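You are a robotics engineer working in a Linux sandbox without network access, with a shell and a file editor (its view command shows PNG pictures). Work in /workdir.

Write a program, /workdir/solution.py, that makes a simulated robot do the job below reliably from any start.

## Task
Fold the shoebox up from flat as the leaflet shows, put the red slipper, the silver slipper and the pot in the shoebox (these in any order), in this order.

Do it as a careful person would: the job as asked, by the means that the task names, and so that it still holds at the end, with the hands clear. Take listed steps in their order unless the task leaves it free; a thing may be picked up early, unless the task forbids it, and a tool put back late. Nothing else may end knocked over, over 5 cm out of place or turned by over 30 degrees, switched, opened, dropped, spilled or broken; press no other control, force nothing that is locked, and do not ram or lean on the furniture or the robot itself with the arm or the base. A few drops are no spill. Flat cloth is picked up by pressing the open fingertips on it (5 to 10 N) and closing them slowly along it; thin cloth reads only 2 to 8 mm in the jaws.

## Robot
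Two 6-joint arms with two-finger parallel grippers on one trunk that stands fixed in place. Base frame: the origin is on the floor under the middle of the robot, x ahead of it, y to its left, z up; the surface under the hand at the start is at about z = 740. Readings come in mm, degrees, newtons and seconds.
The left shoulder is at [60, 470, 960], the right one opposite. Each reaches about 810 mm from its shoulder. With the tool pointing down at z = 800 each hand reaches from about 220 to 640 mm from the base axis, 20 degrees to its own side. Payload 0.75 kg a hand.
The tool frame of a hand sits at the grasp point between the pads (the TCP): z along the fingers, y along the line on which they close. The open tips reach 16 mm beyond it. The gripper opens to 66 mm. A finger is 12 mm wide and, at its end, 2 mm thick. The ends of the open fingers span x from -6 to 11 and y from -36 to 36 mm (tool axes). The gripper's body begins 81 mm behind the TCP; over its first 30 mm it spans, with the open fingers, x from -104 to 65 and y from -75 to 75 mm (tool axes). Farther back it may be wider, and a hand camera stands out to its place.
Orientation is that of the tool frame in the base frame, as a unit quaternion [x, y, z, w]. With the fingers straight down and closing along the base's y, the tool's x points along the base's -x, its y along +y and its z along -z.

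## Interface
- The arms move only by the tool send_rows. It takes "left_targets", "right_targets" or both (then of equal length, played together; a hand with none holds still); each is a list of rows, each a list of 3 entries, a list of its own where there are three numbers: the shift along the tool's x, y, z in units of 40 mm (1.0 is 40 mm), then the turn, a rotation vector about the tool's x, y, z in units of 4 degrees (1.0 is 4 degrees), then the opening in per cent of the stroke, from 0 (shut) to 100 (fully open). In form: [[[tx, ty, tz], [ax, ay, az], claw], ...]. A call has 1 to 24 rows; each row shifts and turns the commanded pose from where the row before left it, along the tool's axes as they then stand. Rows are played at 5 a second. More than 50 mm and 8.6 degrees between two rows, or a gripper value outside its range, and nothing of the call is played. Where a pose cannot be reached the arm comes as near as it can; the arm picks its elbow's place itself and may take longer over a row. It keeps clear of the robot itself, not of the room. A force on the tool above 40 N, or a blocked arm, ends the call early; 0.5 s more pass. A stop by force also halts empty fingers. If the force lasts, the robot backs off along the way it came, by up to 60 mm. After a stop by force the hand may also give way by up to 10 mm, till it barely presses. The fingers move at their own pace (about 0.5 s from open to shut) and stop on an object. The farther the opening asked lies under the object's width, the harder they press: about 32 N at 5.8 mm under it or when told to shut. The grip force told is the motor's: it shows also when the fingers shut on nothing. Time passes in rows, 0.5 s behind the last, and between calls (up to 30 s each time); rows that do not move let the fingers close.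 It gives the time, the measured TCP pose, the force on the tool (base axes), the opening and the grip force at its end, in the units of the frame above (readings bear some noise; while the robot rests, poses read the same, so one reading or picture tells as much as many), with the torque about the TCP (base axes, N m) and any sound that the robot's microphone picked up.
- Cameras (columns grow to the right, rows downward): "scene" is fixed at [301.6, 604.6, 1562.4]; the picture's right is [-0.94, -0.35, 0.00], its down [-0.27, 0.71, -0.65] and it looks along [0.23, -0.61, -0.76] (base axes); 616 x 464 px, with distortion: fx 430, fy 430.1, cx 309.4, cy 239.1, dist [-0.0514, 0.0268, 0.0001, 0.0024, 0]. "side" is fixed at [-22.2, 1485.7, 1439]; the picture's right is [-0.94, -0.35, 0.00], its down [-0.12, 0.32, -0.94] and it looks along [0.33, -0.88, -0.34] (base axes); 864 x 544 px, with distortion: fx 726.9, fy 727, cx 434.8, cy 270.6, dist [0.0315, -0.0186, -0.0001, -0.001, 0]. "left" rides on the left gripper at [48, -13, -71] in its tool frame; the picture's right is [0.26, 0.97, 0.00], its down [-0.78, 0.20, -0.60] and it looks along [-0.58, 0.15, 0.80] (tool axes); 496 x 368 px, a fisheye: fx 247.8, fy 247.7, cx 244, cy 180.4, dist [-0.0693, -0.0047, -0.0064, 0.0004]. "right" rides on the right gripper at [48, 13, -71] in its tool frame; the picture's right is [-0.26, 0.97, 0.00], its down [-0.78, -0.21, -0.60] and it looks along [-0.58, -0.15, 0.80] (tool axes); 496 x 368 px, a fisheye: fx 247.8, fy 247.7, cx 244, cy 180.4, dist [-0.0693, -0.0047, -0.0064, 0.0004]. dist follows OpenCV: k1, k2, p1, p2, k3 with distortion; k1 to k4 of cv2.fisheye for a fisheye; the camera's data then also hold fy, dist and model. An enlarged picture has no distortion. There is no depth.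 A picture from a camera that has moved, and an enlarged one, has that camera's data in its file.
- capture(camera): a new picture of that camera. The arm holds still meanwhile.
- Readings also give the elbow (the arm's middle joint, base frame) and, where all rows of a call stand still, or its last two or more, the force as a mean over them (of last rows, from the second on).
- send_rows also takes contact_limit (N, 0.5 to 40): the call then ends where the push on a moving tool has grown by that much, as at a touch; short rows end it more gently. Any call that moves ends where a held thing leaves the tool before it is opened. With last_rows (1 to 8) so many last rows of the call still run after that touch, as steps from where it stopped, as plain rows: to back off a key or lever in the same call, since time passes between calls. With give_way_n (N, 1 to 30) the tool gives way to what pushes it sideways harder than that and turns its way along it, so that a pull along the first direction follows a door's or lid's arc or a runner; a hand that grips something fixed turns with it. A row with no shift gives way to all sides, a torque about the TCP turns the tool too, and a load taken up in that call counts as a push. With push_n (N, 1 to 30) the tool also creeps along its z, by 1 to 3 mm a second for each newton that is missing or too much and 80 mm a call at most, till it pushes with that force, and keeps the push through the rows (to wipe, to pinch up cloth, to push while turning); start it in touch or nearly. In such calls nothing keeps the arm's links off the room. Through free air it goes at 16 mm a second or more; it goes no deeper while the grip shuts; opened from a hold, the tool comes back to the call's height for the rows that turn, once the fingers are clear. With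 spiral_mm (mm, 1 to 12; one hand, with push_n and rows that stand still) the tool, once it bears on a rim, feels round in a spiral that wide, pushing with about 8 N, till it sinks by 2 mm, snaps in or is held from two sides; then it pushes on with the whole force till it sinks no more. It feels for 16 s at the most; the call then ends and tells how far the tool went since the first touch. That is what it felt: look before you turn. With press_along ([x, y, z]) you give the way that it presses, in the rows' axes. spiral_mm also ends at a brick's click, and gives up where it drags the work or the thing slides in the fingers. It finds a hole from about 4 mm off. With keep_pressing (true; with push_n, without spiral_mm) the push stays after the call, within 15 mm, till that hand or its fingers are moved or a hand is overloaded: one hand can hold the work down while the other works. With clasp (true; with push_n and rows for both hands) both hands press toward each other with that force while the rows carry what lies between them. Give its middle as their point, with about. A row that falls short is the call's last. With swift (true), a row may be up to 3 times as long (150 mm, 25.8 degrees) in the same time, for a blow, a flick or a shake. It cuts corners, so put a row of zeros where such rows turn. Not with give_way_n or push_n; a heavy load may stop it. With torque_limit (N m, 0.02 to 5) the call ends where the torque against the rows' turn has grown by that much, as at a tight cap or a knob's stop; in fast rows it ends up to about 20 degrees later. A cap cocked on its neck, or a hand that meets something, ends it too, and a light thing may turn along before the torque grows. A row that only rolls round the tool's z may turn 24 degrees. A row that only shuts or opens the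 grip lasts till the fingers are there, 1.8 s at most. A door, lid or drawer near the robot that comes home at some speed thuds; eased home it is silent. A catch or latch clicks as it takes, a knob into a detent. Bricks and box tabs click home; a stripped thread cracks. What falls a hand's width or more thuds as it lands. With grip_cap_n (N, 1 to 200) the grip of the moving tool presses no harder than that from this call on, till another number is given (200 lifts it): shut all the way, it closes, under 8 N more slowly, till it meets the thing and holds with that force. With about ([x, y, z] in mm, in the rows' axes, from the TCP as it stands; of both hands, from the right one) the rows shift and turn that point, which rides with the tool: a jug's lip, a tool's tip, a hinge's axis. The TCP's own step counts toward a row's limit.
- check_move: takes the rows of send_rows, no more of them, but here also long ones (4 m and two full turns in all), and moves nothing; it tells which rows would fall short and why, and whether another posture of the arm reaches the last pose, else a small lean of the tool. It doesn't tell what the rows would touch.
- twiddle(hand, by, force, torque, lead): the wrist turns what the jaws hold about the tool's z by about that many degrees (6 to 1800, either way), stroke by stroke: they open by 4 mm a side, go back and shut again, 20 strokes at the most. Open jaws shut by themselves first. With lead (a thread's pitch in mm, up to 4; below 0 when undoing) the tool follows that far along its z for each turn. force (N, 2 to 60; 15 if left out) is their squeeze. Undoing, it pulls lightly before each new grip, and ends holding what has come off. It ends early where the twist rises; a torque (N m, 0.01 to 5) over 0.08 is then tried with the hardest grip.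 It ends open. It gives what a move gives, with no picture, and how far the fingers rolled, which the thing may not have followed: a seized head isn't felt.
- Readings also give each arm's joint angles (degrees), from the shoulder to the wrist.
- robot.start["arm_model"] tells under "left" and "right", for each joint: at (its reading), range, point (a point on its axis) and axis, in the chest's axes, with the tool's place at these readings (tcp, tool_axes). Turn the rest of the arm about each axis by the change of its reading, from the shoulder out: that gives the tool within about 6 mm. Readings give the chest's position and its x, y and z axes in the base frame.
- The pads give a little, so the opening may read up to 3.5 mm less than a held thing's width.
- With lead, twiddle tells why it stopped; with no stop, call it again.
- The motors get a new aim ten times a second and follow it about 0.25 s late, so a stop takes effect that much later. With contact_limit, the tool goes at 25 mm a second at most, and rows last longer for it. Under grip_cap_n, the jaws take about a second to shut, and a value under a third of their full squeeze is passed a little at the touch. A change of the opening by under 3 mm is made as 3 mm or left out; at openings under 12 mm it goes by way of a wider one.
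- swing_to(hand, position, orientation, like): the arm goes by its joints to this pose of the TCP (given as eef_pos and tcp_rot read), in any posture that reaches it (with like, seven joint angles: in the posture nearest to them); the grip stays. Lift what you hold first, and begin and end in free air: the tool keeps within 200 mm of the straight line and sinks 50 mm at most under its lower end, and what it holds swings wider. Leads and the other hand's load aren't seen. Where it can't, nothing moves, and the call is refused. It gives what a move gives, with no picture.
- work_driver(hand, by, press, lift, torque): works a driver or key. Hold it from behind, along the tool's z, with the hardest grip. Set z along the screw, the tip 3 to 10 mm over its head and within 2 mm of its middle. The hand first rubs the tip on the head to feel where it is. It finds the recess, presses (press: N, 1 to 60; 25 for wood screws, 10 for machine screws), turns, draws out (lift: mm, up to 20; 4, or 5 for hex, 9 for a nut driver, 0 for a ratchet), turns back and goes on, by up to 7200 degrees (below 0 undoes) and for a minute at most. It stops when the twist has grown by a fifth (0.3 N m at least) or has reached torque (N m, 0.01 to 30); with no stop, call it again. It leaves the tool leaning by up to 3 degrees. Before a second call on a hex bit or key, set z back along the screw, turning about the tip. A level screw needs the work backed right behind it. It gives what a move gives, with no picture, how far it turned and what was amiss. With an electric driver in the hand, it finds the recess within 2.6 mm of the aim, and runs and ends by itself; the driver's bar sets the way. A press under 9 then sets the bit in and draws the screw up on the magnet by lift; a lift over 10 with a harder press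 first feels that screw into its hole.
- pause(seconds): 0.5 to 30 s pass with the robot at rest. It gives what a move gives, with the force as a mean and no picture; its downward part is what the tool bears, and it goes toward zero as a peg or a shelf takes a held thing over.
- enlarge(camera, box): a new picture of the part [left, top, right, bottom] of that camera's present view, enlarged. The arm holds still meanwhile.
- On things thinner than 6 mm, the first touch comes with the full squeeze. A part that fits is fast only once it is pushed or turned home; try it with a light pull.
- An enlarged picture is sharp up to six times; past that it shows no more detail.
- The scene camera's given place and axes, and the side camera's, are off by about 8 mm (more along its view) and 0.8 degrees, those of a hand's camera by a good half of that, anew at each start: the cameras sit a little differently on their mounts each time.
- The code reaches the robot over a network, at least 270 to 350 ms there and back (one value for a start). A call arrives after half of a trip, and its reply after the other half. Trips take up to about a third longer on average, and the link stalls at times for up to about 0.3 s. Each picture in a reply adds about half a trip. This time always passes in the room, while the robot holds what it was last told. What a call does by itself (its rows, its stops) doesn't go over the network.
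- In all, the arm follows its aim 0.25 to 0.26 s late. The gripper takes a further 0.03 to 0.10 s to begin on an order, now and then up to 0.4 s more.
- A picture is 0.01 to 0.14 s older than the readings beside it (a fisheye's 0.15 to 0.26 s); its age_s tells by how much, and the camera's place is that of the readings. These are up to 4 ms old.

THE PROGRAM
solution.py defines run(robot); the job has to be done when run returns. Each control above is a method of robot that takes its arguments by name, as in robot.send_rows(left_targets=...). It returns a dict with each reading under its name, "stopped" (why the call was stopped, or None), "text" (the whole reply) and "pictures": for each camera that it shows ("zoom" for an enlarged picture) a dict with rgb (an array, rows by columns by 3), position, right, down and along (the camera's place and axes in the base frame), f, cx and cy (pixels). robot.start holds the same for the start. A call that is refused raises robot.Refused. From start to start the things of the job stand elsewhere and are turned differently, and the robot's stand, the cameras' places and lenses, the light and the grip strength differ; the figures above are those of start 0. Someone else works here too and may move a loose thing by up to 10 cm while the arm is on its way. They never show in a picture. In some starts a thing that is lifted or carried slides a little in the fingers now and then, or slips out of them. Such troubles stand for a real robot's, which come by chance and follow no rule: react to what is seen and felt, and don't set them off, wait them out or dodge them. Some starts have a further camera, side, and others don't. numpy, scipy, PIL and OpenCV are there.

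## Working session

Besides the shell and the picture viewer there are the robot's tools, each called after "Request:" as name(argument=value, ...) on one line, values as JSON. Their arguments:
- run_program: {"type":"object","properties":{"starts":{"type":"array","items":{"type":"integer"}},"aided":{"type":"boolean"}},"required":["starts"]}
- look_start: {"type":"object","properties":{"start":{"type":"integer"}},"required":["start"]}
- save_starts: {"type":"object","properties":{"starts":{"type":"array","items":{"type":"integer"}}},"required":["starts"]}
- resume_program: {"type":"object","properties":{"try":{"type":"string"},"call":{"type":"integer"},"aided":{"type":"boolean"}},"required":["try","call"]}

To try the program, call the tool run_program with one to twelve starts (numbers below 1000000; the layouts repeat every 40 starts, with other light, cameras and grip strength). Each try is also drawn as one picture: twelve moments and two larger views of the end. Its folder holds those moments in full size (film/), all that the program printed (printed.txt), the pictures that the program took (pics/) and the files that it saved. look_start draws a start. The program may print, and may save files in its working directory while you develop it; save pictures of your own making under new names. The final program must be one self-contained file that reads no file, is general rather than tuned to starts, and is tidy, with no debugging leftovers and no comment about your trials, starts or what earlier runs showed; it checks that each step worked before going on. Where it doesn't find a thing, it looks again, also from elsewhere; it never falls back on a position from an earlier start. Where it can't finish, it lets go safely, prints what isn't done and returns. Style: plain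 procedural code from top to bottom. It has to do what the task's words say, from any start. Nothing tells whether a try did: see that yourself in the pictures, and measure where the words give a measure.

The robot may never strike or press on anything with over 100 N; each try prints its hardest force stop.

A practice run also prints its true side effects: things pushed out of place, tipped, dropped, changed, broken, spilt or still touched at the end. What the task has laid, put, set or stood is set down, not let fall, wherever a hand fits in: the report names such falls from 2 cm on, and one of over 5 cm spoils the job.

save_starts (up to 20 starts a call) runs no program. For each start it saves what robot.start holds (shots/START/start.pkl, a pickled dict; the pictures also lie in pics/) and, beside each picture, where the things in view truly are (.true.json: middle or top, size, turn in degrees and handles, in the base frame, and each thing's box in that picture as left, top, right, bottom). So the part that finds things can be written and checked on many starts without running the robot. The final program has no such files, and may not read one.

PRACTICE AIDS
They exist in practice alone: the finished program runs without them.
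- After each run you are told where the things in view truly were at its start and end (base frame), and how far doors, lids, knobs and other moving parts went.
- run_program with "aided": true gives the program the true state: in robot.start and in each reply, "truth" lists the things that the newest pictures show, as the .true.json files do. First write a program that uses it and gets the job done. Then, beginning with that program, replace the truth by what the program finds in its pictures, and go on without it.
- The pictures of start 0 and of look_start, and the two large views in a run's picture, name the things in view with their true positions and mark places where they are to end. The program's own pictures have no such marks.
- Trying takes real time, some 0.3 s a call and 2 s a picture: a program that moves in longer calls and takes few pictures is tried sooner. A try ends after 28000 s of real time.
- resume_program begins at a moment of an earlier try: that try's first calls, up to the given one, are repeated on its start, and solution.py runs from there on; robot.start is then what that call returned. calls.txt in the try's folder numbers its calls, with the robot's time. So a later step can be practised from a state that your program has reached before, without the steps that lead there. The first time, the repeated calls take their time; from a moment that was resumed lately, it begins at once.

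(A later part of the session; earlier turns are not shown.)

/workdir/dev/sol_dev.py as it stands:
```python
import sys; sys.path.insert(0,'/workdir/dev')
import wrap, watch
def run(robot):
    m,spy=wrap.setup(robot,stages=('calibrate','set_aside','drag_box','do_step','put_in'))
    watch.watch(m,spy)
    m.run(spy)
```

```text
truly, parts that move: shoebox left outer wall turns from 90 (shut) to 0 (open) degrees: 0 at the start, -0.1 to 90.4 on the way, 89.5 at the end; shoebox left wall top turns from 90 (shut) to 0 (open) degrees: 0 at the start, 0 to 103.6 on the way, 88.2 at the end; shoebox left back ear turns from 90 (shut) to 0 (open) degrees: 0 at the start, -73.5 to 157.9 on the way, 89.6 at the end; shoebox left inner wall turns from 90 (shut) to 0 (open) degrees: 0 at the start, -0.1 to 95 on the way, 91 at the end; shoebox back wall turns from 90 (shut) to 0 (open) degrees: 0 at the start, 0 to 163.5 on the way, 89.6 at the end; shoebox left front ear turns from 90 (shut) to 0 (open) degrees: 0 at the start, -72.8 to 160.4 on the way, 89.6 at the end; shoebox right front ear turns from 90 (shut) to 0 (open) degrees: 0 at the start, -72.8 to 159.5 on the way, 89.6 at the end; shoebox front wall turns from 90 (shut) to 0 (open) degrees: 0 at the start, 0 to 162.3 on the way, 89.5 at the end

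start 2013: the program ran to its end; ended at 797 s after 371 calls; force stops 0; side effects: none; picture: runs/068_start2013/film.png
truly, at the start (base frame, mm): shoebox middle [333.0, -46.0, 741.0], turned -56.0 degrees; red slipper middle [356.0, 263.0, 758.0], turned 53.0 degrees; shoebox inside top [336.0, -44.0, 742.0], turned -56.0 degrees; silver slipper middle [329.0, -360.0, 758.0], turned 19.0 degrees; pot middle [484.0, -341.0, 759.0], turned -74.0 degrees; shoebox left outer wall middle [258.0, 65.0, 741.0], turned to 0.0 degrees (shut 90.0, open 0.0); shoebox left wall top middle [240.0, 91.0, 741.0], turned to 0.0 degrees (shut 90.0, open 0.0); shoebox right front ear middle [325.0, -218.0, 741.0], turned to 0.0 degrees (shut 90.0, open 0.0); shoebox left inner wall middle [223.0, 116.0, 741.0], turned to 0.0 degrees (shut 90.0, open 0.0); shoebox left back ear middle [341.0, 126.0, 741.0], turned to 0.0 degrees (shut 90.0, open 0.0); shoebox right inner wall middle [443.0, -208.0, 741.0], turned to 0.0 degrees (shut 90.0, open 0.0); shoebox right wall top middle [426.0, -183.0, 741.0], turned to 0.0 degrees (shut 90.0, open 0.0); shoebox right outer wall middle [408.0, -158.0, 741.0], turned to 0.0 degrees (shut 90.0, open 0.0); shoebox left front ear middle [170.0, 10.0, 741.0], turned to 0.0 degrees (shut 90.0, open 0.0); shoebox back wall middle [420.0, 12.0, 741.0], turned to 0.0 degrees (shut 90.0, open 0.0); shoebox front wall middle [246.0, -105.0, 741.0], turned to 0.0 degrees (shut 90.0, open 0.0)
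truly, at the end (base frame, mm): shoebox middle [359.0, 2.0, 741.0], turned -81.0 degrees; red slipper middle [351.0, 53.0, 760.0], turned 100.0 degrees; shoebox inside top [363.0, 3.0, 742.0], turned -81.0 degrees; silver slipper middle [363.0, -14.0, 760.0], turned 100.0 degrees; pot middle [368.0, -67.0, 761.0], turned -76.0 degrees; shoebox left wall top middle [343.0, 105.0, 798.0], turned to 88.7 degrees (shut 90.0, open 0.0); shoebox right wall top middle [374.0, -100.0, 798.0], turned to 88.0 degrees (shut 90.0, open 0.0); shoebox right front ear middle [333.0, -106.0, 768.0], turned to 89.6 degrees (shut 90.0, open 0.0); shoebox left outer wall middle [343.0, 107.0, 770.0], turned to 89.5 degrees (shut 90.0, open 0.0); shoebox right outer wall middle [374.0, -103.0, 770.0], turned to 89.5 degrees (shut 90.0, open 0.0); shoebox left back ear middle [385.0, 111.0, 768.0], turned to 89.6 degrees (shut 90.0, open 0.0); shoebox left inner wall middle [344.0, 102.0, 770.0], turned to 90.6 degrees (shut 90.0, open 0.0); shoebox right inner wall middle [374.0, -98.0, 770.0], turned to 91.2 degrees (shut 90.0, open 0.0); shoebox left front ear middle [302.0, 99.0, 768.0], turned to 89.6 degrees (shut 90.0, open 0.0); shoebox right back ear middle [415.0, -94.0, 768.0], turned to 89.6 degrees (shut 90.0, open 0.0); shoebox front wall middle [283.0, -9.0, 770.0], turned to 90.1 degrees (shut 90.0, open 0.0)
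truly, parts that move: shoebox left outer wall turns from 90 (shut) to 0 (open) degrees: 0 at the start, -0.1 to 90.5 on the way, 89.5 at the end; shoebox left wall top turns from 90 (shut) to 0 (open) degrees: 0 at the start, 0 to 104 on the way, 88.7 at the end; shoebox right front ear turns from 90 (shut) to 0 (open) degrees: 0 at the start, -72 to 159.2 on the way, 89.6 at the end; shoebox left inner wall turns from 90 (shut) to 0 (open) degrees: 0 at the start, -0.1 to 106 on the way, 90.6 at the end; shoebox left back ear turns from 90 (shut) to 0 (open) degrees: 0 at the start, -72.8 to 159.7 on the way, 89.6 at the end; shoebox right inner wall turns from 90 (shut) to 0 (open) degrees: 0 at the start, 0 to 106.4 on the way, 91.2 at the end; shoebox right wall top turns from 90 (shut) to 0 (open) degrees: 0 at the start, 0 to 103.7 on the way, 88 at the end; shoebox right outer wall turns from 90 (shut) to 0 (open) degrees: 0 at the start, -0.1 to 90.4 on the way, 89.5 at the end

start 2014: the program ran to its end; ended at 777 s after 350 calls; force stops 0; side effects: none; picture: runs/068_start2014/film.png
truly, at the start (base frame, mm): shoebox middle [409.0, -25.0, 741.0], turned -98.0 degrees; red slipper middle [313.0, 264.0, 758.0], turned 107.0 degrees; shoebox inside top [413.0, -25.0, 742.0], turned -98.0 degrees; silver slipper middle [395.0, -360.0, 758.0], turned -151.0 degrees; pot middle [513.0, -342.0, 759.0], turned -77.0 degrees; shoebox front wall middle [306.0, -10.0, 741.0], turned to 0.0 degrees (shut 90.0, open 0.0); shoebox left front ear middle [326.0, 126.0, 741.0], turned to 0.0 degrees (shut 90.0, open 0.0); shoebox left outer wall middle [428.0, 109.0, 741.0], turned to 0.0 degrees (shut 90.0, open 0.0); shoebox left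 wall top middle [432.0, 139.0, 741.0], turned to 0.0 degrees (shut 90.0, open 0.0); shoebox left inner wall middle [436.0, 169.0, 741.0], turned to 0.0 degrees (shut 90.0, open 0.0); shoebox right inner wall middle [382.0, -218.0, 741.0], turned to 0.0 degrees (shut 90.0, open 0.0); shoebox back wall middle [513.0, -39.0, 741.0], turned to 0.0 degrees (shut 90.0, open 0.0); shoebox left back ear middle [530.0, 98.0, 741.0], turned to 0.0 degrees (shut 90.0, open 0.0); shoebox right wall top middle [387.0, -188.0, 741.0], turned to 0.0 degrees (shut 90.0, open 0.0); shoebox right front ear middle [288.0, -147.0, 741.0], turned to 0.0 degrees (shut 90.0, open 0.0); shoebox right outer wall middle [391.0, -158.0, 741.0], turned to 0.0 degrees (shut 90.0, open 0.0)
truly, at the end (base frame, mm): shoebox middle [363.0, -7.0, 741.0], turned -85.0 degrees; red slipper middle [362.0, 44.0, 760.0], turned 96.0 degrees; shoebox inside top [367.0, -7.0, 742.0], turned -85.0 degrees; silver slipper middle [362.0, -22.0, 760.0], turned -83.0 degrees; pot middle [371.0, -78.0, 761.0], turned -77.0 degrees; shoebox right wall top middle [373.0, -110.0, 798.0], turned to 89.2 degrees (shut 90.0, open 0.0); shoebox left wall top middle [354.0, 96.0, 798.0], turned to 87.9 degrees (shut 90.0, open 0.0); shoebox right front ear middle [332.0, -114.0, 768.0], turned to 89.6 degrees (shut 90.0, open 0.0); shoebox right outer wall middle [373.0, -113.0, 770.0], turned to 89.5 degrees (shut 90.0, open 0.0); shoebox left outer wall middle [353.0, 99.0, 770.0], turned to 89.5 degrees (shut 90.0, open 0.0); shoebox right inner wall middle [373.0, -107.0, 770.0], turned to 90.0 degrees (shut 90.0, open 0.0); shoebox left inner wall middle [354.0, 93.0, 770.0], turned to 91.4 degrees (shut 90.0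, open 0.0); shoebox left back ear middle [395.0, 100.0, 768.0], turned to 89.6 degrees (shut 90.0, open 0.0); shoebox left front ear middle [312.0, 92.0, 768.0], turned to 89.6 degrees (shut 90.0, open 0.0); shoebox right back ear middle [415.0, -106.0, 768.0], turned to 89.6 degrees (shut 90.0, open 0.0); shoebox front wall middle [288.0, -14.0, 770.0], turned to 89.8 degrees (shut 90.0, open 0.0)
truly, parts that move: shoebox front wall turns from 90 (shut) to 0 (open) degrees: 0 at the start, 0 to 163.4 on the way, 89.8 at the end; shoebox left front ear turns from 90 (shut) to 0 (open) degrees: 0 at the start, -75.2 to 159.6 on the way, 89.6 at the end; shoebox left outer wall turns from 90 (shut) to 0 (open) degrees: 0 at the start, -0.1 to 90.4 on the way, 89.5 at the end; shoebox left wall top turns from 90 (shut) to 0 (open) degrees: 0 at the start, 0 to 103.9 on the way, 87.9 at the end; shoebox left inner wall turns from 90 (shut) to 0 (open) degrees: 0 at the start, 0 to 106.4 on the way, 91.4 at the end; shoebox right inner wall turns from 90 (shut) to 0 (open) degrees: 0 at the start, 0 to 97.4 on the way, 90 at the end; shoebox back wall turns from 90 (shut) to 0 (open) degrees: 0 at the start, 0 to 162.7 on the way, 89.6 at the end; shoebox left back ear turns from 90 (shut) to 0 (open) degrees: 0 at the start, -73.1 to 159 on the way, 89.6 at the end

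start 2015: the program ran to its end; ended at 823 s after 369 calls; force stops 0; side effects: none; picture: runs/068_start2015/film.png
truly, at the start (base frame, mm): shoebox middle [380.0, -45.0, 741.0], turned -69.0 degrees; red slipper middle [363.0, 299.0, 758.0], turned -64.0 degrees; shoebox inside top [384.0, -44.0, 742.0], turned -69.0 degrees; silver slipper middle [367.0, -363.0, 758.0], turned -170.0 degrees; pot middle [444.0, -342.0, 759.0], turned -106.0 degrees; shoebox left outer wall middle [332.0, 80.0, 741.0], turned to 0.0 degrees (shut 90.0, open 0.0); shoebox left wall top middle [321.0, 109.0, 741.0], turned to 0.0 degrees (shut 90.0, open 0.0); shoebox left inner wall middle [311.0, 138.0, 741.0], turned to 0.0 degrees (shut 90.0, open 0.0); shoebox left back ear middle [428.0, 120.0, 741.0], turned to 0.0 degrees (shut 90.0, open 0.0); shoebox left front ear middle [235.0, 47.0, 741.0], turned to 0.0 degrees (shut 90.0, open 0.0); shoebox back wall middle [478.0, -8.0, 741.0], turned to 0.0 degrees (shut 90.0, open 0.0); shoebox front wall middle [282.0, -83.0, 741.0], turned to 0.0 degrees (shut 90.0, open 0.0); shoebox right inner wall middle [450.0, -228.0, 741.0], turned to 0.0 degrees (shut 90.0, open 0.0); shoebox right front ear middle [333.0, -211.0, 741.0], turned to 0.0 degrees (shut 90.0, open 0.0); shoebox right outer wall middle [428.0, -171.0, 741.0], turned to 0.0 degrees (shut 90.0, open 0.0); shoebox right wall top middle [439.0, -200.0, 741.0], turned to 0.0 degrees (shut 90.0, open 0.0)
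truly, at the end (base frame, mm): shoebox middle [365.0, -3.0, 741.0], turned -83.0 degrees; red slipper middle [357.0, 47.0, 760.0], turned -83.0 degrees; shoebox inside top [369.0, -3.0, 742.0], turned -83.0 degrees; silver slipper middle [368.0, -18.0, 760.0], turned -83.0 degrees; pot middle [373.0, -71.0, 761.0], turned -108.0 degrees; shoebox right wall top middle [377.0, -106.0, 798.0], turned to 87.7 degrees (shut 90.0, open 0.0); shoebox left wall top middle [353.0, 100.0, 798.0], turned to 87.9 degrees (shut 90.0, open 0.0); shoebox right front ear middle [336.0, -111.0, 768.0], turned to 89.6 degrees (shut 90.0, open 0.0); shoebox right outer wall middle [378.0, -109.0, 770.0], turned to 89.5 degrees (shut 90.0, open 0.0); shoebox left outer wall middle [353.0, 102.0, 770.0], turned to 89.5 degrees (shut 90.0, open 0.0); shoebox right inner wall middle [377.0, -104.0, 770.0], turned to 91.5 degrees (shut 90.0, open 0.0); shoebox left back ear middle [395.0, 104.0, 768.0], turned to 89.6 degrees (shut 90.0, open 0.0); shoebox left inner wall middle [353.0, 97.0, 770.0], turned to 91.3 degrees (shut 90.0, open 0.0); shoebox left front ear middle [311.0, 95.0, 768.0], turned to 89.6 degrees (shut 90.0, open 0.0); shoebox right back ear middle [419.0, -101.0, 768.0], turned to 89.6 degrees (shut 90.0, open 0.0); shoebox front wall middle [289.0, -12.0, 770.0], turned to 89.4 degrees (shut 90.0, open 0.0)
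truly, parts that move: shoebox left outer wall turns from 90 (shut) to 0 (open) degrees: 0 at the start, -0.1 to 90.4 on the way, 89.5 at the end; shoebox left wall top turns from 90 (shut) to 0 (open) degrees: 0 at the start, 0 to 103.9 on the way, 87.9 at the end; shoebox left inner wall turns from 90 (shut) to 0 (open) degrees: 0 at the start, 0 to 105.9 on the way, 91.3 at the end; shoebox left back ear turns from 90 (shut) to 0 (open) degrees: 0 at the start, -73.2 to 157.7 on the way, 89.6 at the end; shoebox left front ear turns from 90 (shut) to 0 (open) degrees: 0 at the start, -72 to 159.8 on the way, 89.6 at the end; shoebox back wall turns from 90 (shut) to 0 (open) degrees: 0 at the start, 0 to 162.6 on the way, 89.4 at the end; shoebox front wall turns from 90 (shut) to 0 (open) degrees: 0 at the start, 0 to 162 on the way, 89.4 at the end; shoebox right inner wall turns from 90 (shut) to 0 (open) degrees: 0 at the start, 0 to 108 on the way, 91.5 at the end

start 2016: the program ran to its end; ended at 760 s after 350 calls; force stops 0; side effects: none; picture: runs/068_start2016/film.png
truly, at the start (base frame, mm): shoebox middle [291.0, -88.0, 741.0], turned -120.0 degrees; red slipper middle [362.0, 297.0, 758.0], turned 41.0 degrees; shoebox inside top [294.0, -90.0, 742.0], turned -120.0 degrees; silver slipper middle [327.0, -367.0, 758.0], turned -45.0 degrees; pot middle [460.0, -340.0, 759.0], turned -90.0 degrees; shoebox left wall top middle [374.0, 54.0, 741.0], turned to 0.0 degrees (shut 90.0, open 0.0); shoebox left outer wall middle [359.0, 28.0, 741.0], turned to 0.0 degrees (shut 90.0, open 0.0); shoebox left inner wall middle [390.0, 80.0, 741.0], turned to 0.0 degrees (shut 90.0, open 0.0); shoebox left front ear middle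 [271.0, 82.0, 741.0], turned to 0.0 degrees (shut 90.0, open 0.0); shoebox left back ear middle [449.0, -22.0, 741.0], turned to 0.0 degrees (shut 90.0, open 0.0); shoebox right back ear middle [310.0, -259.0, 741.0], turned to 0.0 degrees (shut 90.0, open 0.0); shoebox front wall middle [201.0, -36.0, 741.0], turned to 0.0 degrees (shut 90.0, open 0.0); shoebox back wall middle [381.0, -141.0, 741.0], turned to 0.0 degrees (shut 90.0, open 0.0); shoebox right inner wall middle [192.0, -257.0, 741.0], turned to 0.0 degrees (shut 90.0, open 0.0); shoebox right wall top middle [207.0, -231.0, 741.0], turned to 0.0 degrees (shut 90.0, open 0.0); shoebox right outer wall middle [223.0, -204.0, 741.0], turned to 0.0 degrees (shut 90.0, open 0.0)
truly, at the end (base frame, mm): shoebox middle [350.0, -21.0, 741.0], turned -86.0 degrees; red slipper middle [345.0, 27.0, 760.0], turned 95.0 degrees; shoebox inside top [354.0, -21.0, 742.0], turned -86.0 degrees; silver slipper middle [350.0, -36.0, 760.0], turned -88.0 degrees; pot middle [354.0, -91.0, 761.0], turned -95.0 degrees; shoebox right wall top middle [357.0, -125.0, 798.0], turned to 88.5 degrees (shut 90.0, open 0.0); shoebox right front ear middle [315.0, -128.0, 768.0], turned to 89.6 degrees (shut 90.0, open 0.0); shoebox right outer wall middle [357.0, -127.0, 770.0], turned to 89.5 degrees (shut 90.0, open 0.0); shoebox right inner wall middle [357.0, -122.0, 770.0], turned to 90.8 degrees (shut 90.0, open 0.0); shoebox left wall top middle [343.0, 82.0, 798.0], turned to 87.3 degrees (shut 90.0, open 0.0); shoebox right back ear middle [399.0, -122.0, 768.0], turned to 89.6 degrees (shut 90.0, open 0.0); shoebox left outer wall middle [343.0, 84.0, 770.0], turned to 89.5 degrees (shut 90.0, open 0.0); shoebox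 left inner wall middle [343.0, 79.0, 770.0], turned to 92.0 degrees (shut 90.0, open 0.0); shoebox left back ear middle [385.0, 85.0, 768.0], turned to 89.6 degrees (shut 90.0, open 0.0); shoebox left front ear middle [301.0, 79.0, 768.0], turned to 89.6 degrees (shut 90.0, open 0.0); shoebox front wall middle [274.0, -26.0, 770.0], turned to 89.3 degrees (shut 90.0, open 0.0)
truly, parts that move: shoebox left wall top turns from 90 (shut) to 0 (open) degrees: 0 at the start, 0 to 104 on the way, 87.3 at the end; shoebox left outer wall turns from 90 (shut) to 0 (open) degrees: 0 at the start, -0.1 to 90.4 on the way, 89.5 at the end; shoebox left inner wall turns from 90 (shut) to 0 (open) degrees: 0 at the start, -0.1 to 106.2 on the way, 92 at the end; shoebox left front ear turns from 90 (shut) to 0 (open) degrees: 0 at the start, -72.5 to 160 on the way, 89.6 at the end; shoebox left back ear turns from 90 (shut) to 0 (open) degrees: 0 at the start, -72.3 to 158.5 on the way, 89.6 at the end; shoebox right back ear turns from 90 (shut) to 0 (open) degrees: 0 at the start, -72.3 to 158.9 on the way, 89.6 at the end; shoebox front wall turns from 90 (shut) to 0 (open) degrees: 0 at the start, 0 to 162.2 on the way, 89.3 at the end; shoebox back wall turns from 90 (shut) to 0 (open) degrees: 0 at the start, 0 to 162.8 on the way, 89.8 at the end

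start 2017: the program ran to its end; ended at 604 s after 300 calls; force stops 6, the hardest at 40 N; side effects: none; picture: runs/068_start2017/film.png
truly, at the start (base frame, mm): shoebox middle [280.0, 46.0, 741.0], turned 85.0 degrees; red slipper middle [348.0, 356.0, 758.0], turned -121.0 degrees; shoebox inside top [276.0, 47.0, 742.0], turned 85.0 degrees; silver slipper middle [296.0, -268.0, 758.0], turned -4.0 degrees; pot middle [426.0, -240.0, 759.0], turned -64.0 degrees; shoebox right outer wall middle [292.0, 180.0, 741.0], turned to 0.0 degrees (shut 90.0, open 0.0); shoebox right front ear middle [395.0, 175.0, 741.0], turned to 0.0 degrees (shut 90.0, open 0.0); shoebox right wall top middle [295.0, 211.0, 741.0], turned to 0.0 degrees (shut 90.0, open 0.0); shoebox front wall middle [385.0, 37.0, 741.0], turned to 0.0 degrees (shut 90.0, open 0.0); shoebox right inner wall middle [298.0, 241.0, 741.0], turned to 0.0 degrees (shut 90.0, open 0.0); shoebox right back ear middle [190.0, 193.0, 741.0], turned to 0.0 degrees (shut 90.0, open 0.0); shoebox back wall middle [176.0, 56.0, 741.0], turned to -0.0 degrees (shut 90.0, open 0.0); shoebox left inner wall middle [263.0, -149.0, 741.0], turned to 0.0 degrees (shut 90.0, open 0.0); shoebox left wall top middle [266.0, -118.0, 741.0], turned to 0.0 degrees (shut 90.0, open 0.0); shoebox leaflet middle [607.0, 87.0, 873.0], turned -92.0 degrees; shoebox left front ear middle [371.0, -100.0, 741.0], turned to 0.0 degrees (shut 90.0, open 0.0)
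truly, at the end (base frame, mm): shoebox middle [369.0, -94.0, 741.0], turned 112.0 degrees; red slipper middle [348.0, 356.0, 758.0], turned -121.0 degrees; shoebox inside top [365.0, -96.0, 742.0], turned 112.0 degrees; silver slipper middle [296.0, -427.0, 758.0], turned -4.0 degrees; pot middle [468.0, -371.0, 759.0], turned -64.0 degrees; shoebox left back ear middle [324.0, -260.0, 741.0], turned to 0.1 degrees (shut 90.0, open 0.0); shoebox left inner wall middle [441.0, -276.0, 741.0], turned to -0.1 degrees (shut 90.0, open 0.0); shoebox left wall top middle [430.0, -248.0, 741.0], turned to 0.5 degrees (shut 90.0, open 0.0); shoebox left outer wall middle [418.0, -219.0, 741.0], turned to 0.1 degrees (shut 90.0, open 0.0); shoebox left front ear middle [507.0, -180.0, 767.0], turned to -36.1 degrees (shut 90.0, open 0.0); shoebox back wall middle [271.0, -133.0, 741.0], turned to 0.8 degrees (shut 90.0, open 0.0); shoebox right inner wall middle [297.0, 88.0, 742.0], turned to -0.0 degrees (shut 90.0, open 0.0); shoebox right front ear middle [411.0, 63.0, 767.0], turned to -36.3 degrees (shut 90.0, open 0.0); shoebox front wall middle [440.0, -66.0, 770.0], turned to 88.4 degrees (shut 90.0, open 0.0); shoebox right wall top middle [308.0, 59.0, 741.0], turned to 0.5 degrees (shut 90.0, open 0.0); shoebox right outer wall middle [319.0, 31.0, 741.0], turned to 0.2 degrees (shut 90.0, open 0.0)
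truly, parts that move: shoebox right outer wall turns from 90 (shut) to 0 (open) degrees: 0 at the start, -0.1 to 0.4 on the way, 0.2 at the end; shoebox right front ear turns from 90 (shut) to 0 (open) degrees: 0 at the start, -73 to 0 on the way, -36.3 at the end; shoebox right wall top turns from 90 (shut) to 0 (open) degrees: 0 at the start, 0 to 0.8 on the way, 0.5 at the end; shoebox front wall turns from 90 (shut) to 0 (open) degrees: 0 at the start, 0 to 162.6 on the way, 88.4 at the end; shoebox right inner wall turns from 90 (shut) to 0 (open) degrees: 0 at the start, 0 to 0 on the way, -0 at the end; shoebox right back ear turns from 90 (shut) to 0 (open) degrees: 0 at the start, 0 to 0.4 on the way, 0.3 at the end; shoebox back wall turns from 90 (shut) to 0 (open) degrees: -0 at the start, -0 to 3.8 on the way, 0.8 at the end; shoebox left inner wall turns from 90 (shut) to 0 (open) degrees: 0 at the start, -0.1 to 0 on the way, -0.1 at the end
Not done: folding the shoebox, putting the red slipper in it, putting the silver slipper in it, putting the pot in it. Stopped in row 9 (right hand): the force on the tool passed its limit at 40 n (the readings are from after the stop); the commanded pose is now the measured one.

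start 2018: the program ran to its end; ended at 744 s after 343 calls; force stops 0; side effects: none; picture: runs/068_start2018/film.png
truly, at the start (base frame, mm): shoebox middle [351.0, 47.0, 741.0], turned -77.0 degrees; red slipper middle [338.0, 367.0, 758.0], turned -175.0 degrees; shoebox inside top [355.0, 48.0, 742.0], turned -77.0 degrees; silver slipper middle [403.0, -263.0, 758.0], turned 64.0 degrees; pot middle [524.0, -235.0, 759.0], turned -109.0 degrees; shoebox right front ear middle [281.0, -111.0, 741.0], turned to 0.0 degrees (shut 90.0, open 0.0); shoebox right wall top middle [388.0, -114.0, 741.0], turned to 0.0 degrees (shut 90.0, open 0.0); shoebox right outer wall middle [381.0, -84.0, 741.0], turned to 0.0 degrees (shut 90.0, open 0.0); shoebox right inner wall middle [395.0, -144.0, 741.0], turned to 0.0 degrees (shut 90.0, open 0.0); shoebox front wall middle [249.0, 23.0, 741.0], turned to 0.0 degrees (shut 90.0, open 0.0); shoebox left front ear middle [219.0, 158.0, 741.0], turned to 0.0 degrees (shut 90.0, open 0.0); shoebox right back ear middle [482.0, -64.0, 741.0], turned to 0.0 degrees (shut 90.0, open 0.0); shoebox left outer wall middle [321.0, 178.0, 741.0], turned to 0.0 degrees (shut 90.0, open 0.0); shoebox left wall top middle [314.0, 208.0, 741.0], turned to 0.0 degrees (shut 90.0, open 0.0); shoebox left inner wall middle [307.0, 238.0, 741.0], turned to 0.0 degrees (shut 90.0, open 0.0); shoebox back wall middle [453.0, 70.0, 741.0], turned to 0.0 degrees (shut 90.0, open 0.0)
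truly, at the end (base frame, mm): shoebox middle [351.0, 3.0, 741.0], turned -90.0 degrees; red slipper middle [348.0, 56.0, 760.0], turned -88.0 degrees; shoebox inside top [355.0, 3.0, 742.0], turned -90.0 degrees; silver slipper middle [353.0, -12.0, 760.0], turned 92.0 degrees; pot middle [352.0, -66.0, 761.0], turned -118.0 degrees; shoebox left wall top middle [351.0, 107.0, 798.0], turned to 88.5 degrees (shut 90.0, open 0.0); shoebox right wall top middle [352.0, -101.0, 798.0], turned to 89.0 degrees (shut 90.0, open 0.0); shoebox left outer wall middle [351.0, 109.0, 770.0], turned to 89.5 degrees (shut 90.0, open 0.0); shoebox left front ear middle [309.0, 106.0, 768.0], turned to 89.6 degrees (shut 90.0, open 0.0); shoebox left inner wall middle [351.0, 104.0, 770.0], turned to 90.8 degrees (shut 90.0, open 0.0); shoebox right outer wall middle [352.0, -103.0, 770.0], turned to 89.5 degrees (shut 90.0, open 0.0); shoebox left back ear middle [393.0, 107.0, 768.0], turned to 89.6 degrees (shut 90.0, open 0.0); shoebox right front ear middle [310.0, -101.0, 768.0], turned to 89.6 degrees (shut 90.0, open 0.0); shoebox right inner wall middle [352.0, -98.0, 770.0], turned to 90.3 degrees (shut 90.0, open 0.0); shoebox right back ear middle [394.0, -100.0, 768.0], turned to 89.6 degrees (shut 90.0, open 0.0); shoebox front wall middle [275.0, 3.0, 770.0], turned to 89.3 degrees (shut 90.0, open 0.0)
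truly, parts that move: shoebox right front ear turns from 90 (shut) to 0 (open) degrees: 0 at the start, -73.1 to 159.5 on the way, 89.6 at the end; shoebox right wall top turns from 90 (shut) to 0 (open) degrees: 0 at the start, 0 to 102.7 on the way, 89 at the end; shoebox right outer wall turns from 90 (shut) to 0 (open) degrees: 0 at the start, -0.1 to 90.4 on the way, 89.5 at the end; shoebox right inner wall turns from 90 (shut) to 0 (open) degrees: 0 at the start, 0 to 106.2 on the way, 90.3 at the end; shoebox front wall turns from 90 (shut) to 0 (open) degrees: 0 at the start, 0 to 162.5 on the way, 89.3 at the end; shoebox left front ear turns from 90 (shut) to 0 (open) degrees: 0 at the start, -73.1 to 159.7 on the way, 89.6 at the end; shoebox right back ear turns from 90 (shut) to 0 (open) degrees: 0 at the start, -73.6 to 159.1 on the way, 89.6 at the end; shoebox left outer wall turns from 90 (shut) to 0 (open) degrees: 0 at the start, -0.1 to 90.4 on the way, 89.5 at the end

start 2019: the program ran to its end; ended at 763 s after 349 calls; force stops 0; side effects: none; picture: runs/068_start2019/film.png
truly, at the start (base frame, mm): shoebox middle [375.0, 20.0, 741.0], turned -95.0 degrees; red slipper middle [309.0, 323.0, 758.0], turned -141.0 degrees; shoebox inside top [379.0, 19.0, 742.0], turned -95.0 degrees; silver slipper middle [335.0, -303.0, 758.0], turned -121.0 degrees; pot middle [512.0, -290.0, 759.0], turned -93.0 degrees; shoebox left outer wall middle [386.0, 154.0, 741.0], turned to 0.0 degrees (shut 90.0, open 0.0); shoebox left front ear middle [283.0, 165.0, 741.0], turned to 0.0 degrees (shut 90.0, open 0.0); shoebox left wall top middle [388.0, 184.0, 741.0], turned to 0.0 degrees (shut 90.0, open 0.0); shoebox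 front wall middle [271.0, 28.0, 741.0], turned to 0.0 degrees (shut 90.0, open 0.0); shoebox left inner wall middle [391.0, 215.0, 741.0], turned to 0.0 degrees (shut 90.0, open 0.0); shoebox right wall top middle [362.0, -145.0, 741.0], turned to 0.0 degrees (shut 90.0, open 0.0); shoebox right outer wall middle [364.0, -115.0, 741.0], turned to 0.0 degrees (shut 90.0, open 0.0); shoebox right inner wall middle [359.0, -176.0, 741.0], turned to 0.0 degrees (shut 90.0, open 0.0); shoebox right front ear middle [261.0, -109.0, 741.0], turned to 0.0 degrees (shut 90.0, open 0.0); shoebox left back ear middle [489.0, 148.0, 741.0], turned to 0.0 degrees (shut 90.0, open 0.0); shoebox back wall middle [479.0, 11.0, 741.0], turned to 0.0 degrees (shut 90.0, open 0.0)
truly, at the end (base frame, mm): shoebox middle [360.0, -5.0, 741.0], turned -83.0 degrees; red slipper middle [352.0, 45.0, 760.0], turned -82.0 degrees; shoebox inside top [364.0, -5.0, 742.0], turned -83.0 degrees; silver slipper middle [362.0, -22.0, 760.0], turned -83.0 degrees; pot middle [369.0, -75.0, 761.0], turned -96.0 degrees; shoebox right wall top middle [373.0, -108.0, 798.0], turned to 87.9 degrees (shut 90.0, open 0.0); shoebox left wall top middle [347.0, 98.0, 798.0], turned to 88.6 degrees (shut 90.0, open 0.0); shoebox right front ear middle [331.0, -113.0, 768.0], turned to 89.6 degrees (shut 90.0, open 0.0); shoebox right outer wall middle [373.0, -110.0, 770.0], turned to 89.5 degrees (shut 90.0, open 0.0); shoebox right inner wall middle [373.0, -105.0, 770.0], turned to 91.4 degrees (shut 90.0, open 0.0); shoebox left outer wall middle [347.0, 100.0, 770.0], turned to 89.5 degrees (shut 90.0, open 0.0); shoebox left back ear middle [389.0, 103.0, 768.0], turned to 89.6 degrees (shut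 90.0, open 0.0); shoebox left inner wall middle [348.0, 95.0, 770.0], turned to 90.7 degrees (shut 90.0, open 0.0); shoebox left front ear middle [306.0, 93.0, 768.0], turned to 89.6 degrees (shut 90.0, open 0.0); shoebox right back ear middle [414.0, -103.0, 768.0], turned to 89.6 degrees (shut 90.0, open 0.0); shoebox front wall middle [284.0, -15.0, 770.0], turned to 89.4 degrees (shut 90.0, open 0.0)
truly, parts that move: shoebox left outer wall turns from 90 (shut) to 0 (open) degrees: 0 at the start, -0.1 to 90.4 on the way, 89.5 at the end; shoebox left front ear turns from 90 (shut) to 0 (open) degrees: 0 at the start, -72.4 to 159.2 on the way, 89.6 at the end; shoebox left wall top turns from 90 (shut) to 0 (open) degrees: 0 at the start, 0 to 102.8 on the way, 88.6 at the end; shoebox front wall turns from 90 (shut) to 0 (open) degrees: 0 at the start, 0 to 162.1 on the way, 89.4 at the end; shoebox left inner wall turns from 90 (shut) to 0 (open) degrees: 0 at the start, 0 to 102.6 on the way, 90.7 at the end; shoebox right wall top turns from 90 (shut) to 0 (open) degrees: 0 at the start, 0 to 101 on the way, 87.9 at the end; shoebox right outer wall turns from 90 (shut) to 0 (open) degrees: 0 at the start, -0.1 to 90.4 on the way, 89.5 at the end; shoebox right inner wall turns from 90 (shut) to 0 (open) degrees: 0 at the start, 0 to 106 on the way, 91.4 at the end
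```

View /workdir/runs/068_start2017/film.png

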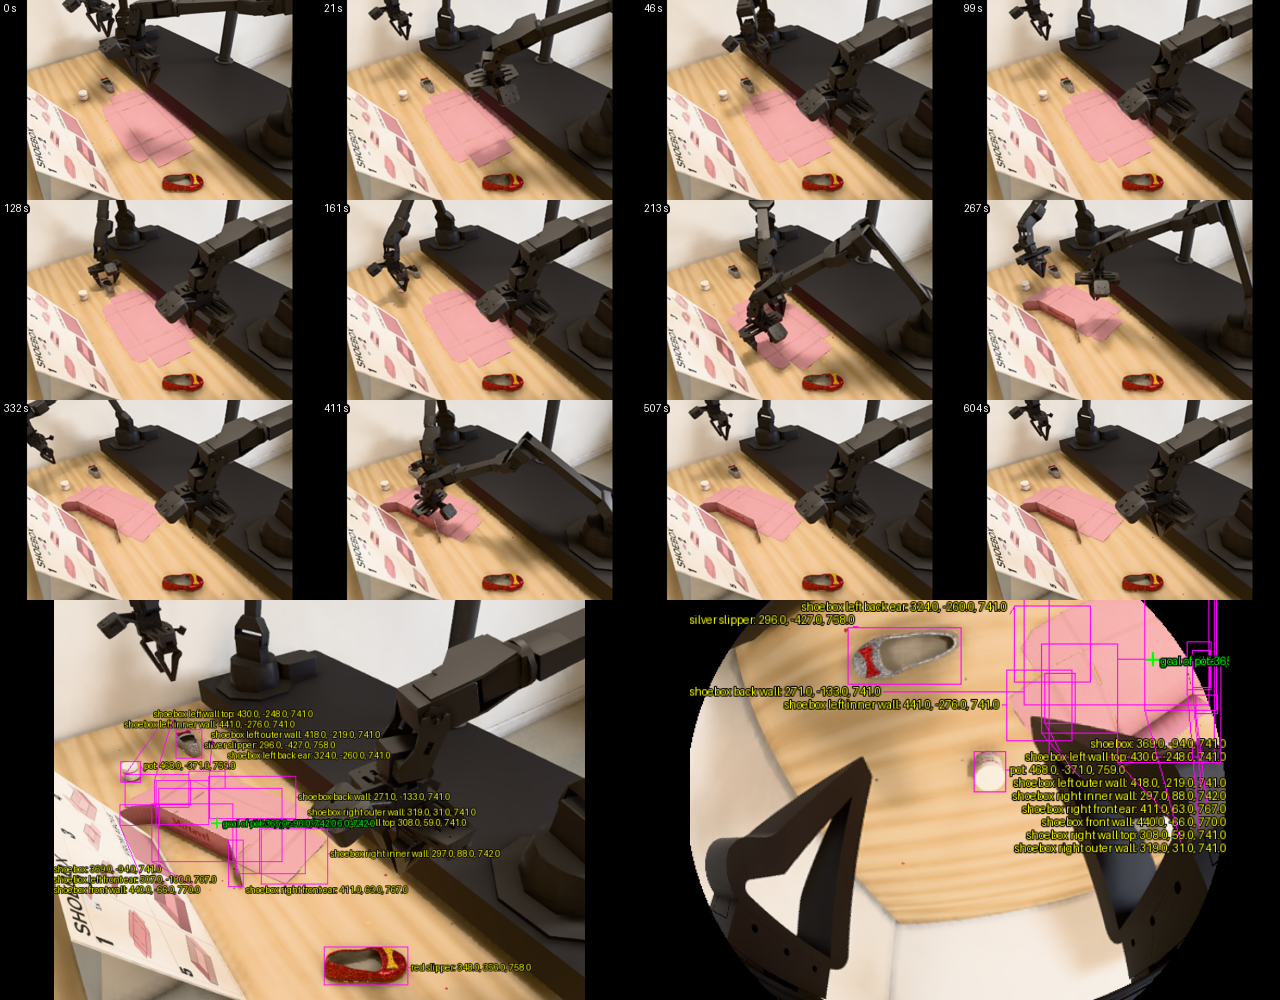

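```bash
cd /workdir; awk '{printf "%s:%s:%s ", $1,int($2),substr($4,1,2)}' runs/068_start2017/calls.txt | fold -w 220 | tail -14; cat src/e_plan.py
```

```text
7:42:sw 28:42:ca 29:45:sw 30:46:ca 31:48:sw 32:48:ca 33:51:sw 34:52:ca 35:55:sw 36:56:ca 37:58:sw 38:59:ca 39:62:sw 40:62:ca 41:64:sw 42:64:ca 43:67:sw 44:98:sw 45:100:sw 46:100:ca 47:103:sw 48:105:sw 49:105:ca 50:109:sw
 51:109:ca 52:113:sw 53:115:sw 54:115:ca 55:118:sw 56:119:sw 57:120:ca 58:123:sw 59:124:ca 60:128:se 61:130:se 62:132:se 63:135:se 64:136:se 65:138:se 66:140:se 67:143:se 68:144:se 69:146:sw 70:147:ca 71:150:sw 72:151:ca
 73:155:se 74:158:se 75:160:se 76:163:se 77:165:se 78:167:se 79:168:se 80:170:se 81:172:se 82:174:sw 83:175:se 84:178:sw 85:180:se 86:181:se 87:185:se 88:188:se 89:190:sw 90:191:se 91:193:sw 92:193:ca 93:196:sw 94:198:se
 95:200:se 96:200:ca 97:202:se 98:205:sw 99:207:se 100:209:se 101:212:se 102:214:se 103:215:se 104:218:se 105:219:se 106:225:se 107:227:se 108:228:se 109:229:se 110:230:se 111:233:se 112:235:se 113:237:se 114:239:sw 115:
239:ca 116:242:sw 117:245:se 118:247:sw 119:249:se 120:251:sw 121:253:sw 122:255:se 123:257:se 124:262:se 125:263:se 126:266:se 127:269:sw 128:270:se 129:272:sw 130:272:ca 131:275:sw 132:277:se 133:279:se 134:280:ca 135:
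282:se 136:283:sw 137:285:se 138:288:se 139:289:se 140:292:se 141:294:se 142:296:se 143:298:se 144:299:se 145:301:se 146:303:se 147:305:se 148:307:se 149:310:sw 150:313:sw 151:314:sw 152:315:ca 153:318:sw 154:320:se 155:
322:sw 156:322:ca 157:325:sw 158:327:sw 159:327:ca 160:331:sw 161:331:ca 162:334:se 163:337:sw 164:339:se 165:341:se 166:343:sw 167:343:ca 168:345:se 169:347:sw 170:349:se 171:352:se 172:353:se 173:355:se 174:357:se 175:
359:se 176:361:se 177:364:sw 178:366:sw 179:368:sw 180:368:ca 181:372:sw 182:373:se 183:375:sw 184:375:ca 185:379:sw 186:380:sw 187:381:ca 188:385:sw 189:385:ca 190:389:se 191:391:sw 192:393:se 193:395:se 194:397:sw 195:
398:ca 196:400:se 197:401:sw 198:403:se 199:406:se 200:408:se 201:410:se 202:412:se 203:414:se 204:416:se 205:417:se 206:419:se 207:421:se 208:423:se 209:425:se 210:428:sw 211:431:sw 212:432:sw 213:433:ca 214:436:sw 215:
438:se 216:440:sw 217:440:ca 218:443:sw 219:445:sw 220:445:ca 221:449:sw 222:449:ca 223:453:se 224:456:sw 225:458:se 226:460:se 227:462:sw 228:462:ca 229:464:se 230:466:sw 231:468:se 232:470:se 233:472:se 234:474:se 235:
476:se 236:477:se 237:480:se 238:481:se 239:483:se 240:485:se 241:487:se 242:489:se 243:492:sw 244:494:sw 245:496:sw 246:496:ca 247:500:sw 248:501:se 249:503:sw 250:503:ca 251:507:sw 252:508:sw 253:508:ca 254:512:sw 255:
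513:ca 256:516:se 257:519:sw 258:521:se 259:523:se 260:525:sw 261:525:ca 262:528:se 263:529:sw 264:532:se 265:534:se 266:536:se 267:537:se 268:539:se 269:541:se 270:544:se 271:547:sw 272:549:sw 273:551:sw 274:551:ca 275:
554:sw 276:556:se 277:557:sw 278:558:ca 279:562:sw 280:563:sw 281:563:ca 282:567:sw 283:568:ca 284:571:se 285:574:sw 286:576:se 287:578:se 288:580:sw 289:580:ca 290:582:se 291:584:sw 292:586:se 293:589:se 294:590:se 295:
592:se 296:594:se 297:596:se 298:598:se 299:601:sw 300:603:sw # ---------------------------------------------------------------- where to do each step

PLACES = grid(np.arange(280.0, 521, 10), np.arange(-200, 201, 10), np.arange(-30, 31, 10))
PLACE_FRAMES = np.array([on_table(place) for place in PLACES])
FLOOR_CORNERS = PANELS['floor'].outline
# Where a hand holds the floor down while the other works on the far end: its u and v, and its lean.
FLOOR_PIN = (0, 50, 17)


def footprint(folds):
    """Points round the box, in its own frame."""
    corners = np.concatenate([apply(T, PANELS[name].outline) for name, T in panel_frames(np.zeros(3), folds).items()])
    hull = cv2.convexHull(corners[:, :2].astype(np.float32))[:, 0]
    rim = np.concatenate([np.linspace(a, b, 4, endpoint=False) for a, b in zip(hull, np.roll(hull, -1, 0))])
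    return np.c_[rim, np.zeros(len(rim))]


def option(hand, pin, poses, support, reach):
    """A way to do a step with this hand: the other's pin and the poses that must be in reach, the points
    that must lie over the table, and where the fingers reach beyond the box."""
    pin = pin_pose(OTHER[hand], *pin)
    return SimpleNamespace(hand=hand, pin=pin, poses=[(hand, pose) for pose in poses] + [(OTHER[hand], pin)],
                           support=np.array(support), reach=np.array(reach))


def wall_step(across):
    name, out, options = WALL_NAME[across], U * across, []
    for hand, s in SIDE.items():
        poses = [jaw_pose(hand, out, WALL_EDGE + 8, 0, OPEN, 8)]
        poses += [panel_pose(hand, out, HALF_WIDTH, angle, 26) for angle in (90, OVERBEND)]
        tip = out * (WALL_EDGE + 14) + V * s * WALL_GRIP
        options.append(option(hand, (-45 * across, 22, 20), poses, [tip, [-60, 50, 0], [-60, -50, 0]], [tip + out * 5]))
    result = {name: 90, f'left {name} ear': EAR_SPLAY, f'right {name} ear': EAR_SPLAY}
    return SimpleNamespace(name=f'the {name} wall', act=fold_wall, across=across, part=name, options=options,
                           result=result, bounds={name: (84, 110)})


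def ear_step(hand, across):
    name = f'{hand} {WALL_NAME[across]} ear'
    poses = [ear_pose(hand, across, angle, max(angle, -15)) for angle in (EAR_SPLAY, *np.linspace(-15, OVERBEND, 10))]
    options = [option(hand, FLOOR_PIN, poses, FLOOR_CORNERS * 0.8, [poses[0][:3, 3] + U * across * 30])]
    return SimpleNamespace(name=f'the {name}', act=fold_ear, across=across, part=name, options=options,
                           result={name: 90}, bounds={name: (84, 115)})


def end_step(hand):
    out = V * SIDE[hand]
    spots = (FLAP_EDGE + 8, 0, OPEN, 8), (106, 105, 26), (60, 73, 26), (107, 5, 8, -8)
    poses = [jaw_pose(hand, out, *spot) for spot in spots] + [roll_pose(hand, *tips)[0] for tips in ROLL] + [seat_pose(hand)]
    support, tip = [*FLOOR_CORNERS * 0.8, out * (FLAP_EDGE + 8) - U * 10], out * (FLAP_EDGE + 30)
    options = [option(hand, FLOOR_PIN, poses, support, [tip + U * 25, tip - U * 25])]
    layers = [f'{hand} {name}' for name in ('outer', 'top', 'inner')]
    result = dict.fromkeys(layers + [f'{hand} front ear', f'{hand} back ear'], 90)
    return SimpleNamespace(name=f'the {hand} end wall', act=fold_end, across=0, part=f'{hand} outer', options=options,
                           result=result, bounds=dict.fromkeys(layers, (75, 106)))


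def packing_step():
    poses = [(hand, tool_pose([0, v * s, 8], -W, V)) for hand, s in SIDE.items() for v in (70, 16)]
    options = [SimpleNamespace(hand='left', poses=poses, support=FLOOR_CORNERS, reach=np.zeros((0, 3)))]
    return SimpleNamespace(name='packing', options=options, result={})


def all_steps():
    """The steps in the leaflet's order, each with the points round the box before it."""
    steps = [wall_step(1), wall_step(-1), *(ear_step(hand, across) for hand in HANDS for across in (-1, 1)),
             end_step('right'), end_step('left'), packing_step()]
    folds = dict(S.folds)
    for step in steps:
        step.rim = footprint(folds)
        folds.update(step.result)
    return steps


def least_on(layer, frames, points):
    return on_map(layer, np.swapaxes(frames[:, :3, :3] @ points.T + frames[:, :3, 3:], 1, 2)).min(1)


def margins(step, frames):
    """For each option of the step and each place of the box, by how much (about mm) it can be done there."""
    return np.array([np.min([*(slack(hand, frames @ pose) for hand, pose in way_to.poses),
                             least_on(S.inside_table, frames, way_to.support),
                             least_on(S.off_leaflet, frames, np.r_[step.rim, way_to.reach]) - 6], 0)
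                     for way_to in step.options])


def survey(steps):
    for step in steps:
        step.margin = margins(step, PLACE_FRAMES).max(0)


def best_option(step):
    return step.options[margins(step, on_table(S.place)[None]).argmax()]


def suits(step, place):
    return margins(step, on_table(place)[None]).max() >= min(3, step.margin.max() - 10)


def best_place(steps, place):
    """The place that suits the first step, and as many of the next ones as may be."""
    margin = np.minimum.accumulate([step.margin for step in steps])
    count = max(1, (margin.max(1) >= 12).sum())
    way_there = np.linalg.norm((PLACES - place) * [1, 1, 3], axis=1)
    return PLACES[np.argmax(np.minimum(margin[count - 1], 30) - 0.03 * way_there)]


def route(start, end, rim):
    """Places from start to end, curving toward the robot as far as needed to keep off the leaflet."""
    shares = np.linspace(0, 1, 13)[:, None]
    routes = [start + (end - start) * shares - U * bow * np.sin(np.pi * shares) ** 0.7 for bow in (0, 15, 30, 50)]
    room = [least_on(S.off_leaflet, np.array([on_table(place) for place in places[2:-1]]), rim).min() for places in routes]
    return routes[np.argmax(np.minimum(room, 10))]


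def drag_box(end):
    """Slide the box over the table under the fingertips of both hands. The one that goes farther presses harder."""
    places, poses = route(S.place, end, footprint(S.folds)), {}
    frames = np.array([on_table(place) for place in places])
    for hand in HANDS:
        spots = list(grid((0, -35, 35), [50], [17], (0, 90)))
        if all(abs(S.folds[f'{hand} {name}']) < 6 for name in ('outer', 'top', 'inner')):
            spots.extend(grid((0, -40, 40), (145, 195), (10, 20), (0, 45, 90)))

        def merit(spot):
            pose = pin_pose(hand, *spot)
            room = min(slack(hand, frames @ pose).min(), least_on(S.inside_table, frames, pose[None, :3, 3]).min() - 15)
            return min(room, 20) - 0.02 * (abs(spot[1] - 145) + abs(spot[0]) + spot[2] + spot[3] / 10)

        poses[hand] = pin_pose(hand, *max(spots, key=merit))
    for hand in HANDS:
        if S.arm[hand].goal[1, 3] * SIDE[hand] < 300:
            park(hand)
    press_on(poses, DRAG_FORCE / 2)
    strides = {hand: np.diff((frames @ pose)[:, :3, 3], axis=0) for hand, pose in poses.items()}
    lengths = {hand: np.linalg.norm(stride, axis=1, keepdims=True) + 0.1 for hand, stride in strides.items()}
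    paths = {}
    for hand, pose in poses.items():
        press = DRAG_FORCE * np.clip(2 * lengths[hand] / sum(lengths.values()), 0.45, 1.5)
        forces = (0.3 * strides[hand] / lengths[hand] - W) * press
        paths[hand] = [way(T @ pose, force=force) for T, force in zip(frames, [forces[0], *forces])]
    move_both(paths, mm=12, degrees=3)
    move_both({hand: [way(force=NO_FORCE), way(lifted(arm.goal, 15)), way(lifted(arm.goal, 110))]
               for hand, arm in S.arm.items()}, mm=18)
    S.place = end.copy()
```

```bash
cd /workdir; cp dev/sol_dev.py solution.py; cat dev/watch.py | head -40
```

```text
"""logs what the vision finds beside the truth (if there is any); changes nothing"""
import wrap, numpy as np
from wrap import log
def watch(m,spy):
    S=m.S; mt,lb,ft,rb,pc=m.map_table,m.look_at_box,m.find_thing,m.read_box,m.plan_carry
    def map_table(v):
        mt(v)
        if spy.place is not None: wrap.gauge(m,spy)
    def read_box(views,expected,part):
        q=rb(views,expected,part); F=spy.folds(); h=views[0].camera
        e=S.place-wrap.in_my_frame(m,spy.place) if spy.place is not None else ''
        log(f'  box {len(views)}v {part} q={q:.2f} at {S.place} err {e}',' '.join(f"{k}={S.folds[n]:.0f}"+(f"({F[k]:.0f})" if k in F and abs(F[k]-S.folds[n])>4 else '') for k,n in wrap.NAMES.items() if not n.startswith(m.OTHER[h]) and (abs(S.folds[n])>2 or abs(F.get(k,0))>2)))
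        return q
    def find(name,*a):
        t=ft(name,*a); e=''
        if name in spy.T: u=wrap.true_thing(m,spy,name); e=f'err {t.centre-u.centre} {(t.turn-u.turn+90)%180-90:.0f}'
        log(f'  found {name} {t.centre} {t.turn:.0f} s={t.score:.2f} inbox {m.in_box_frame(t.centre)} {e}'); return t
    def plan(*a):
        p=pc(*a); log('  plan',*p); return p
    m.map_table,m.find_thing,m.read_box,m.plan_carry=map_table,find,read_box,plan
```

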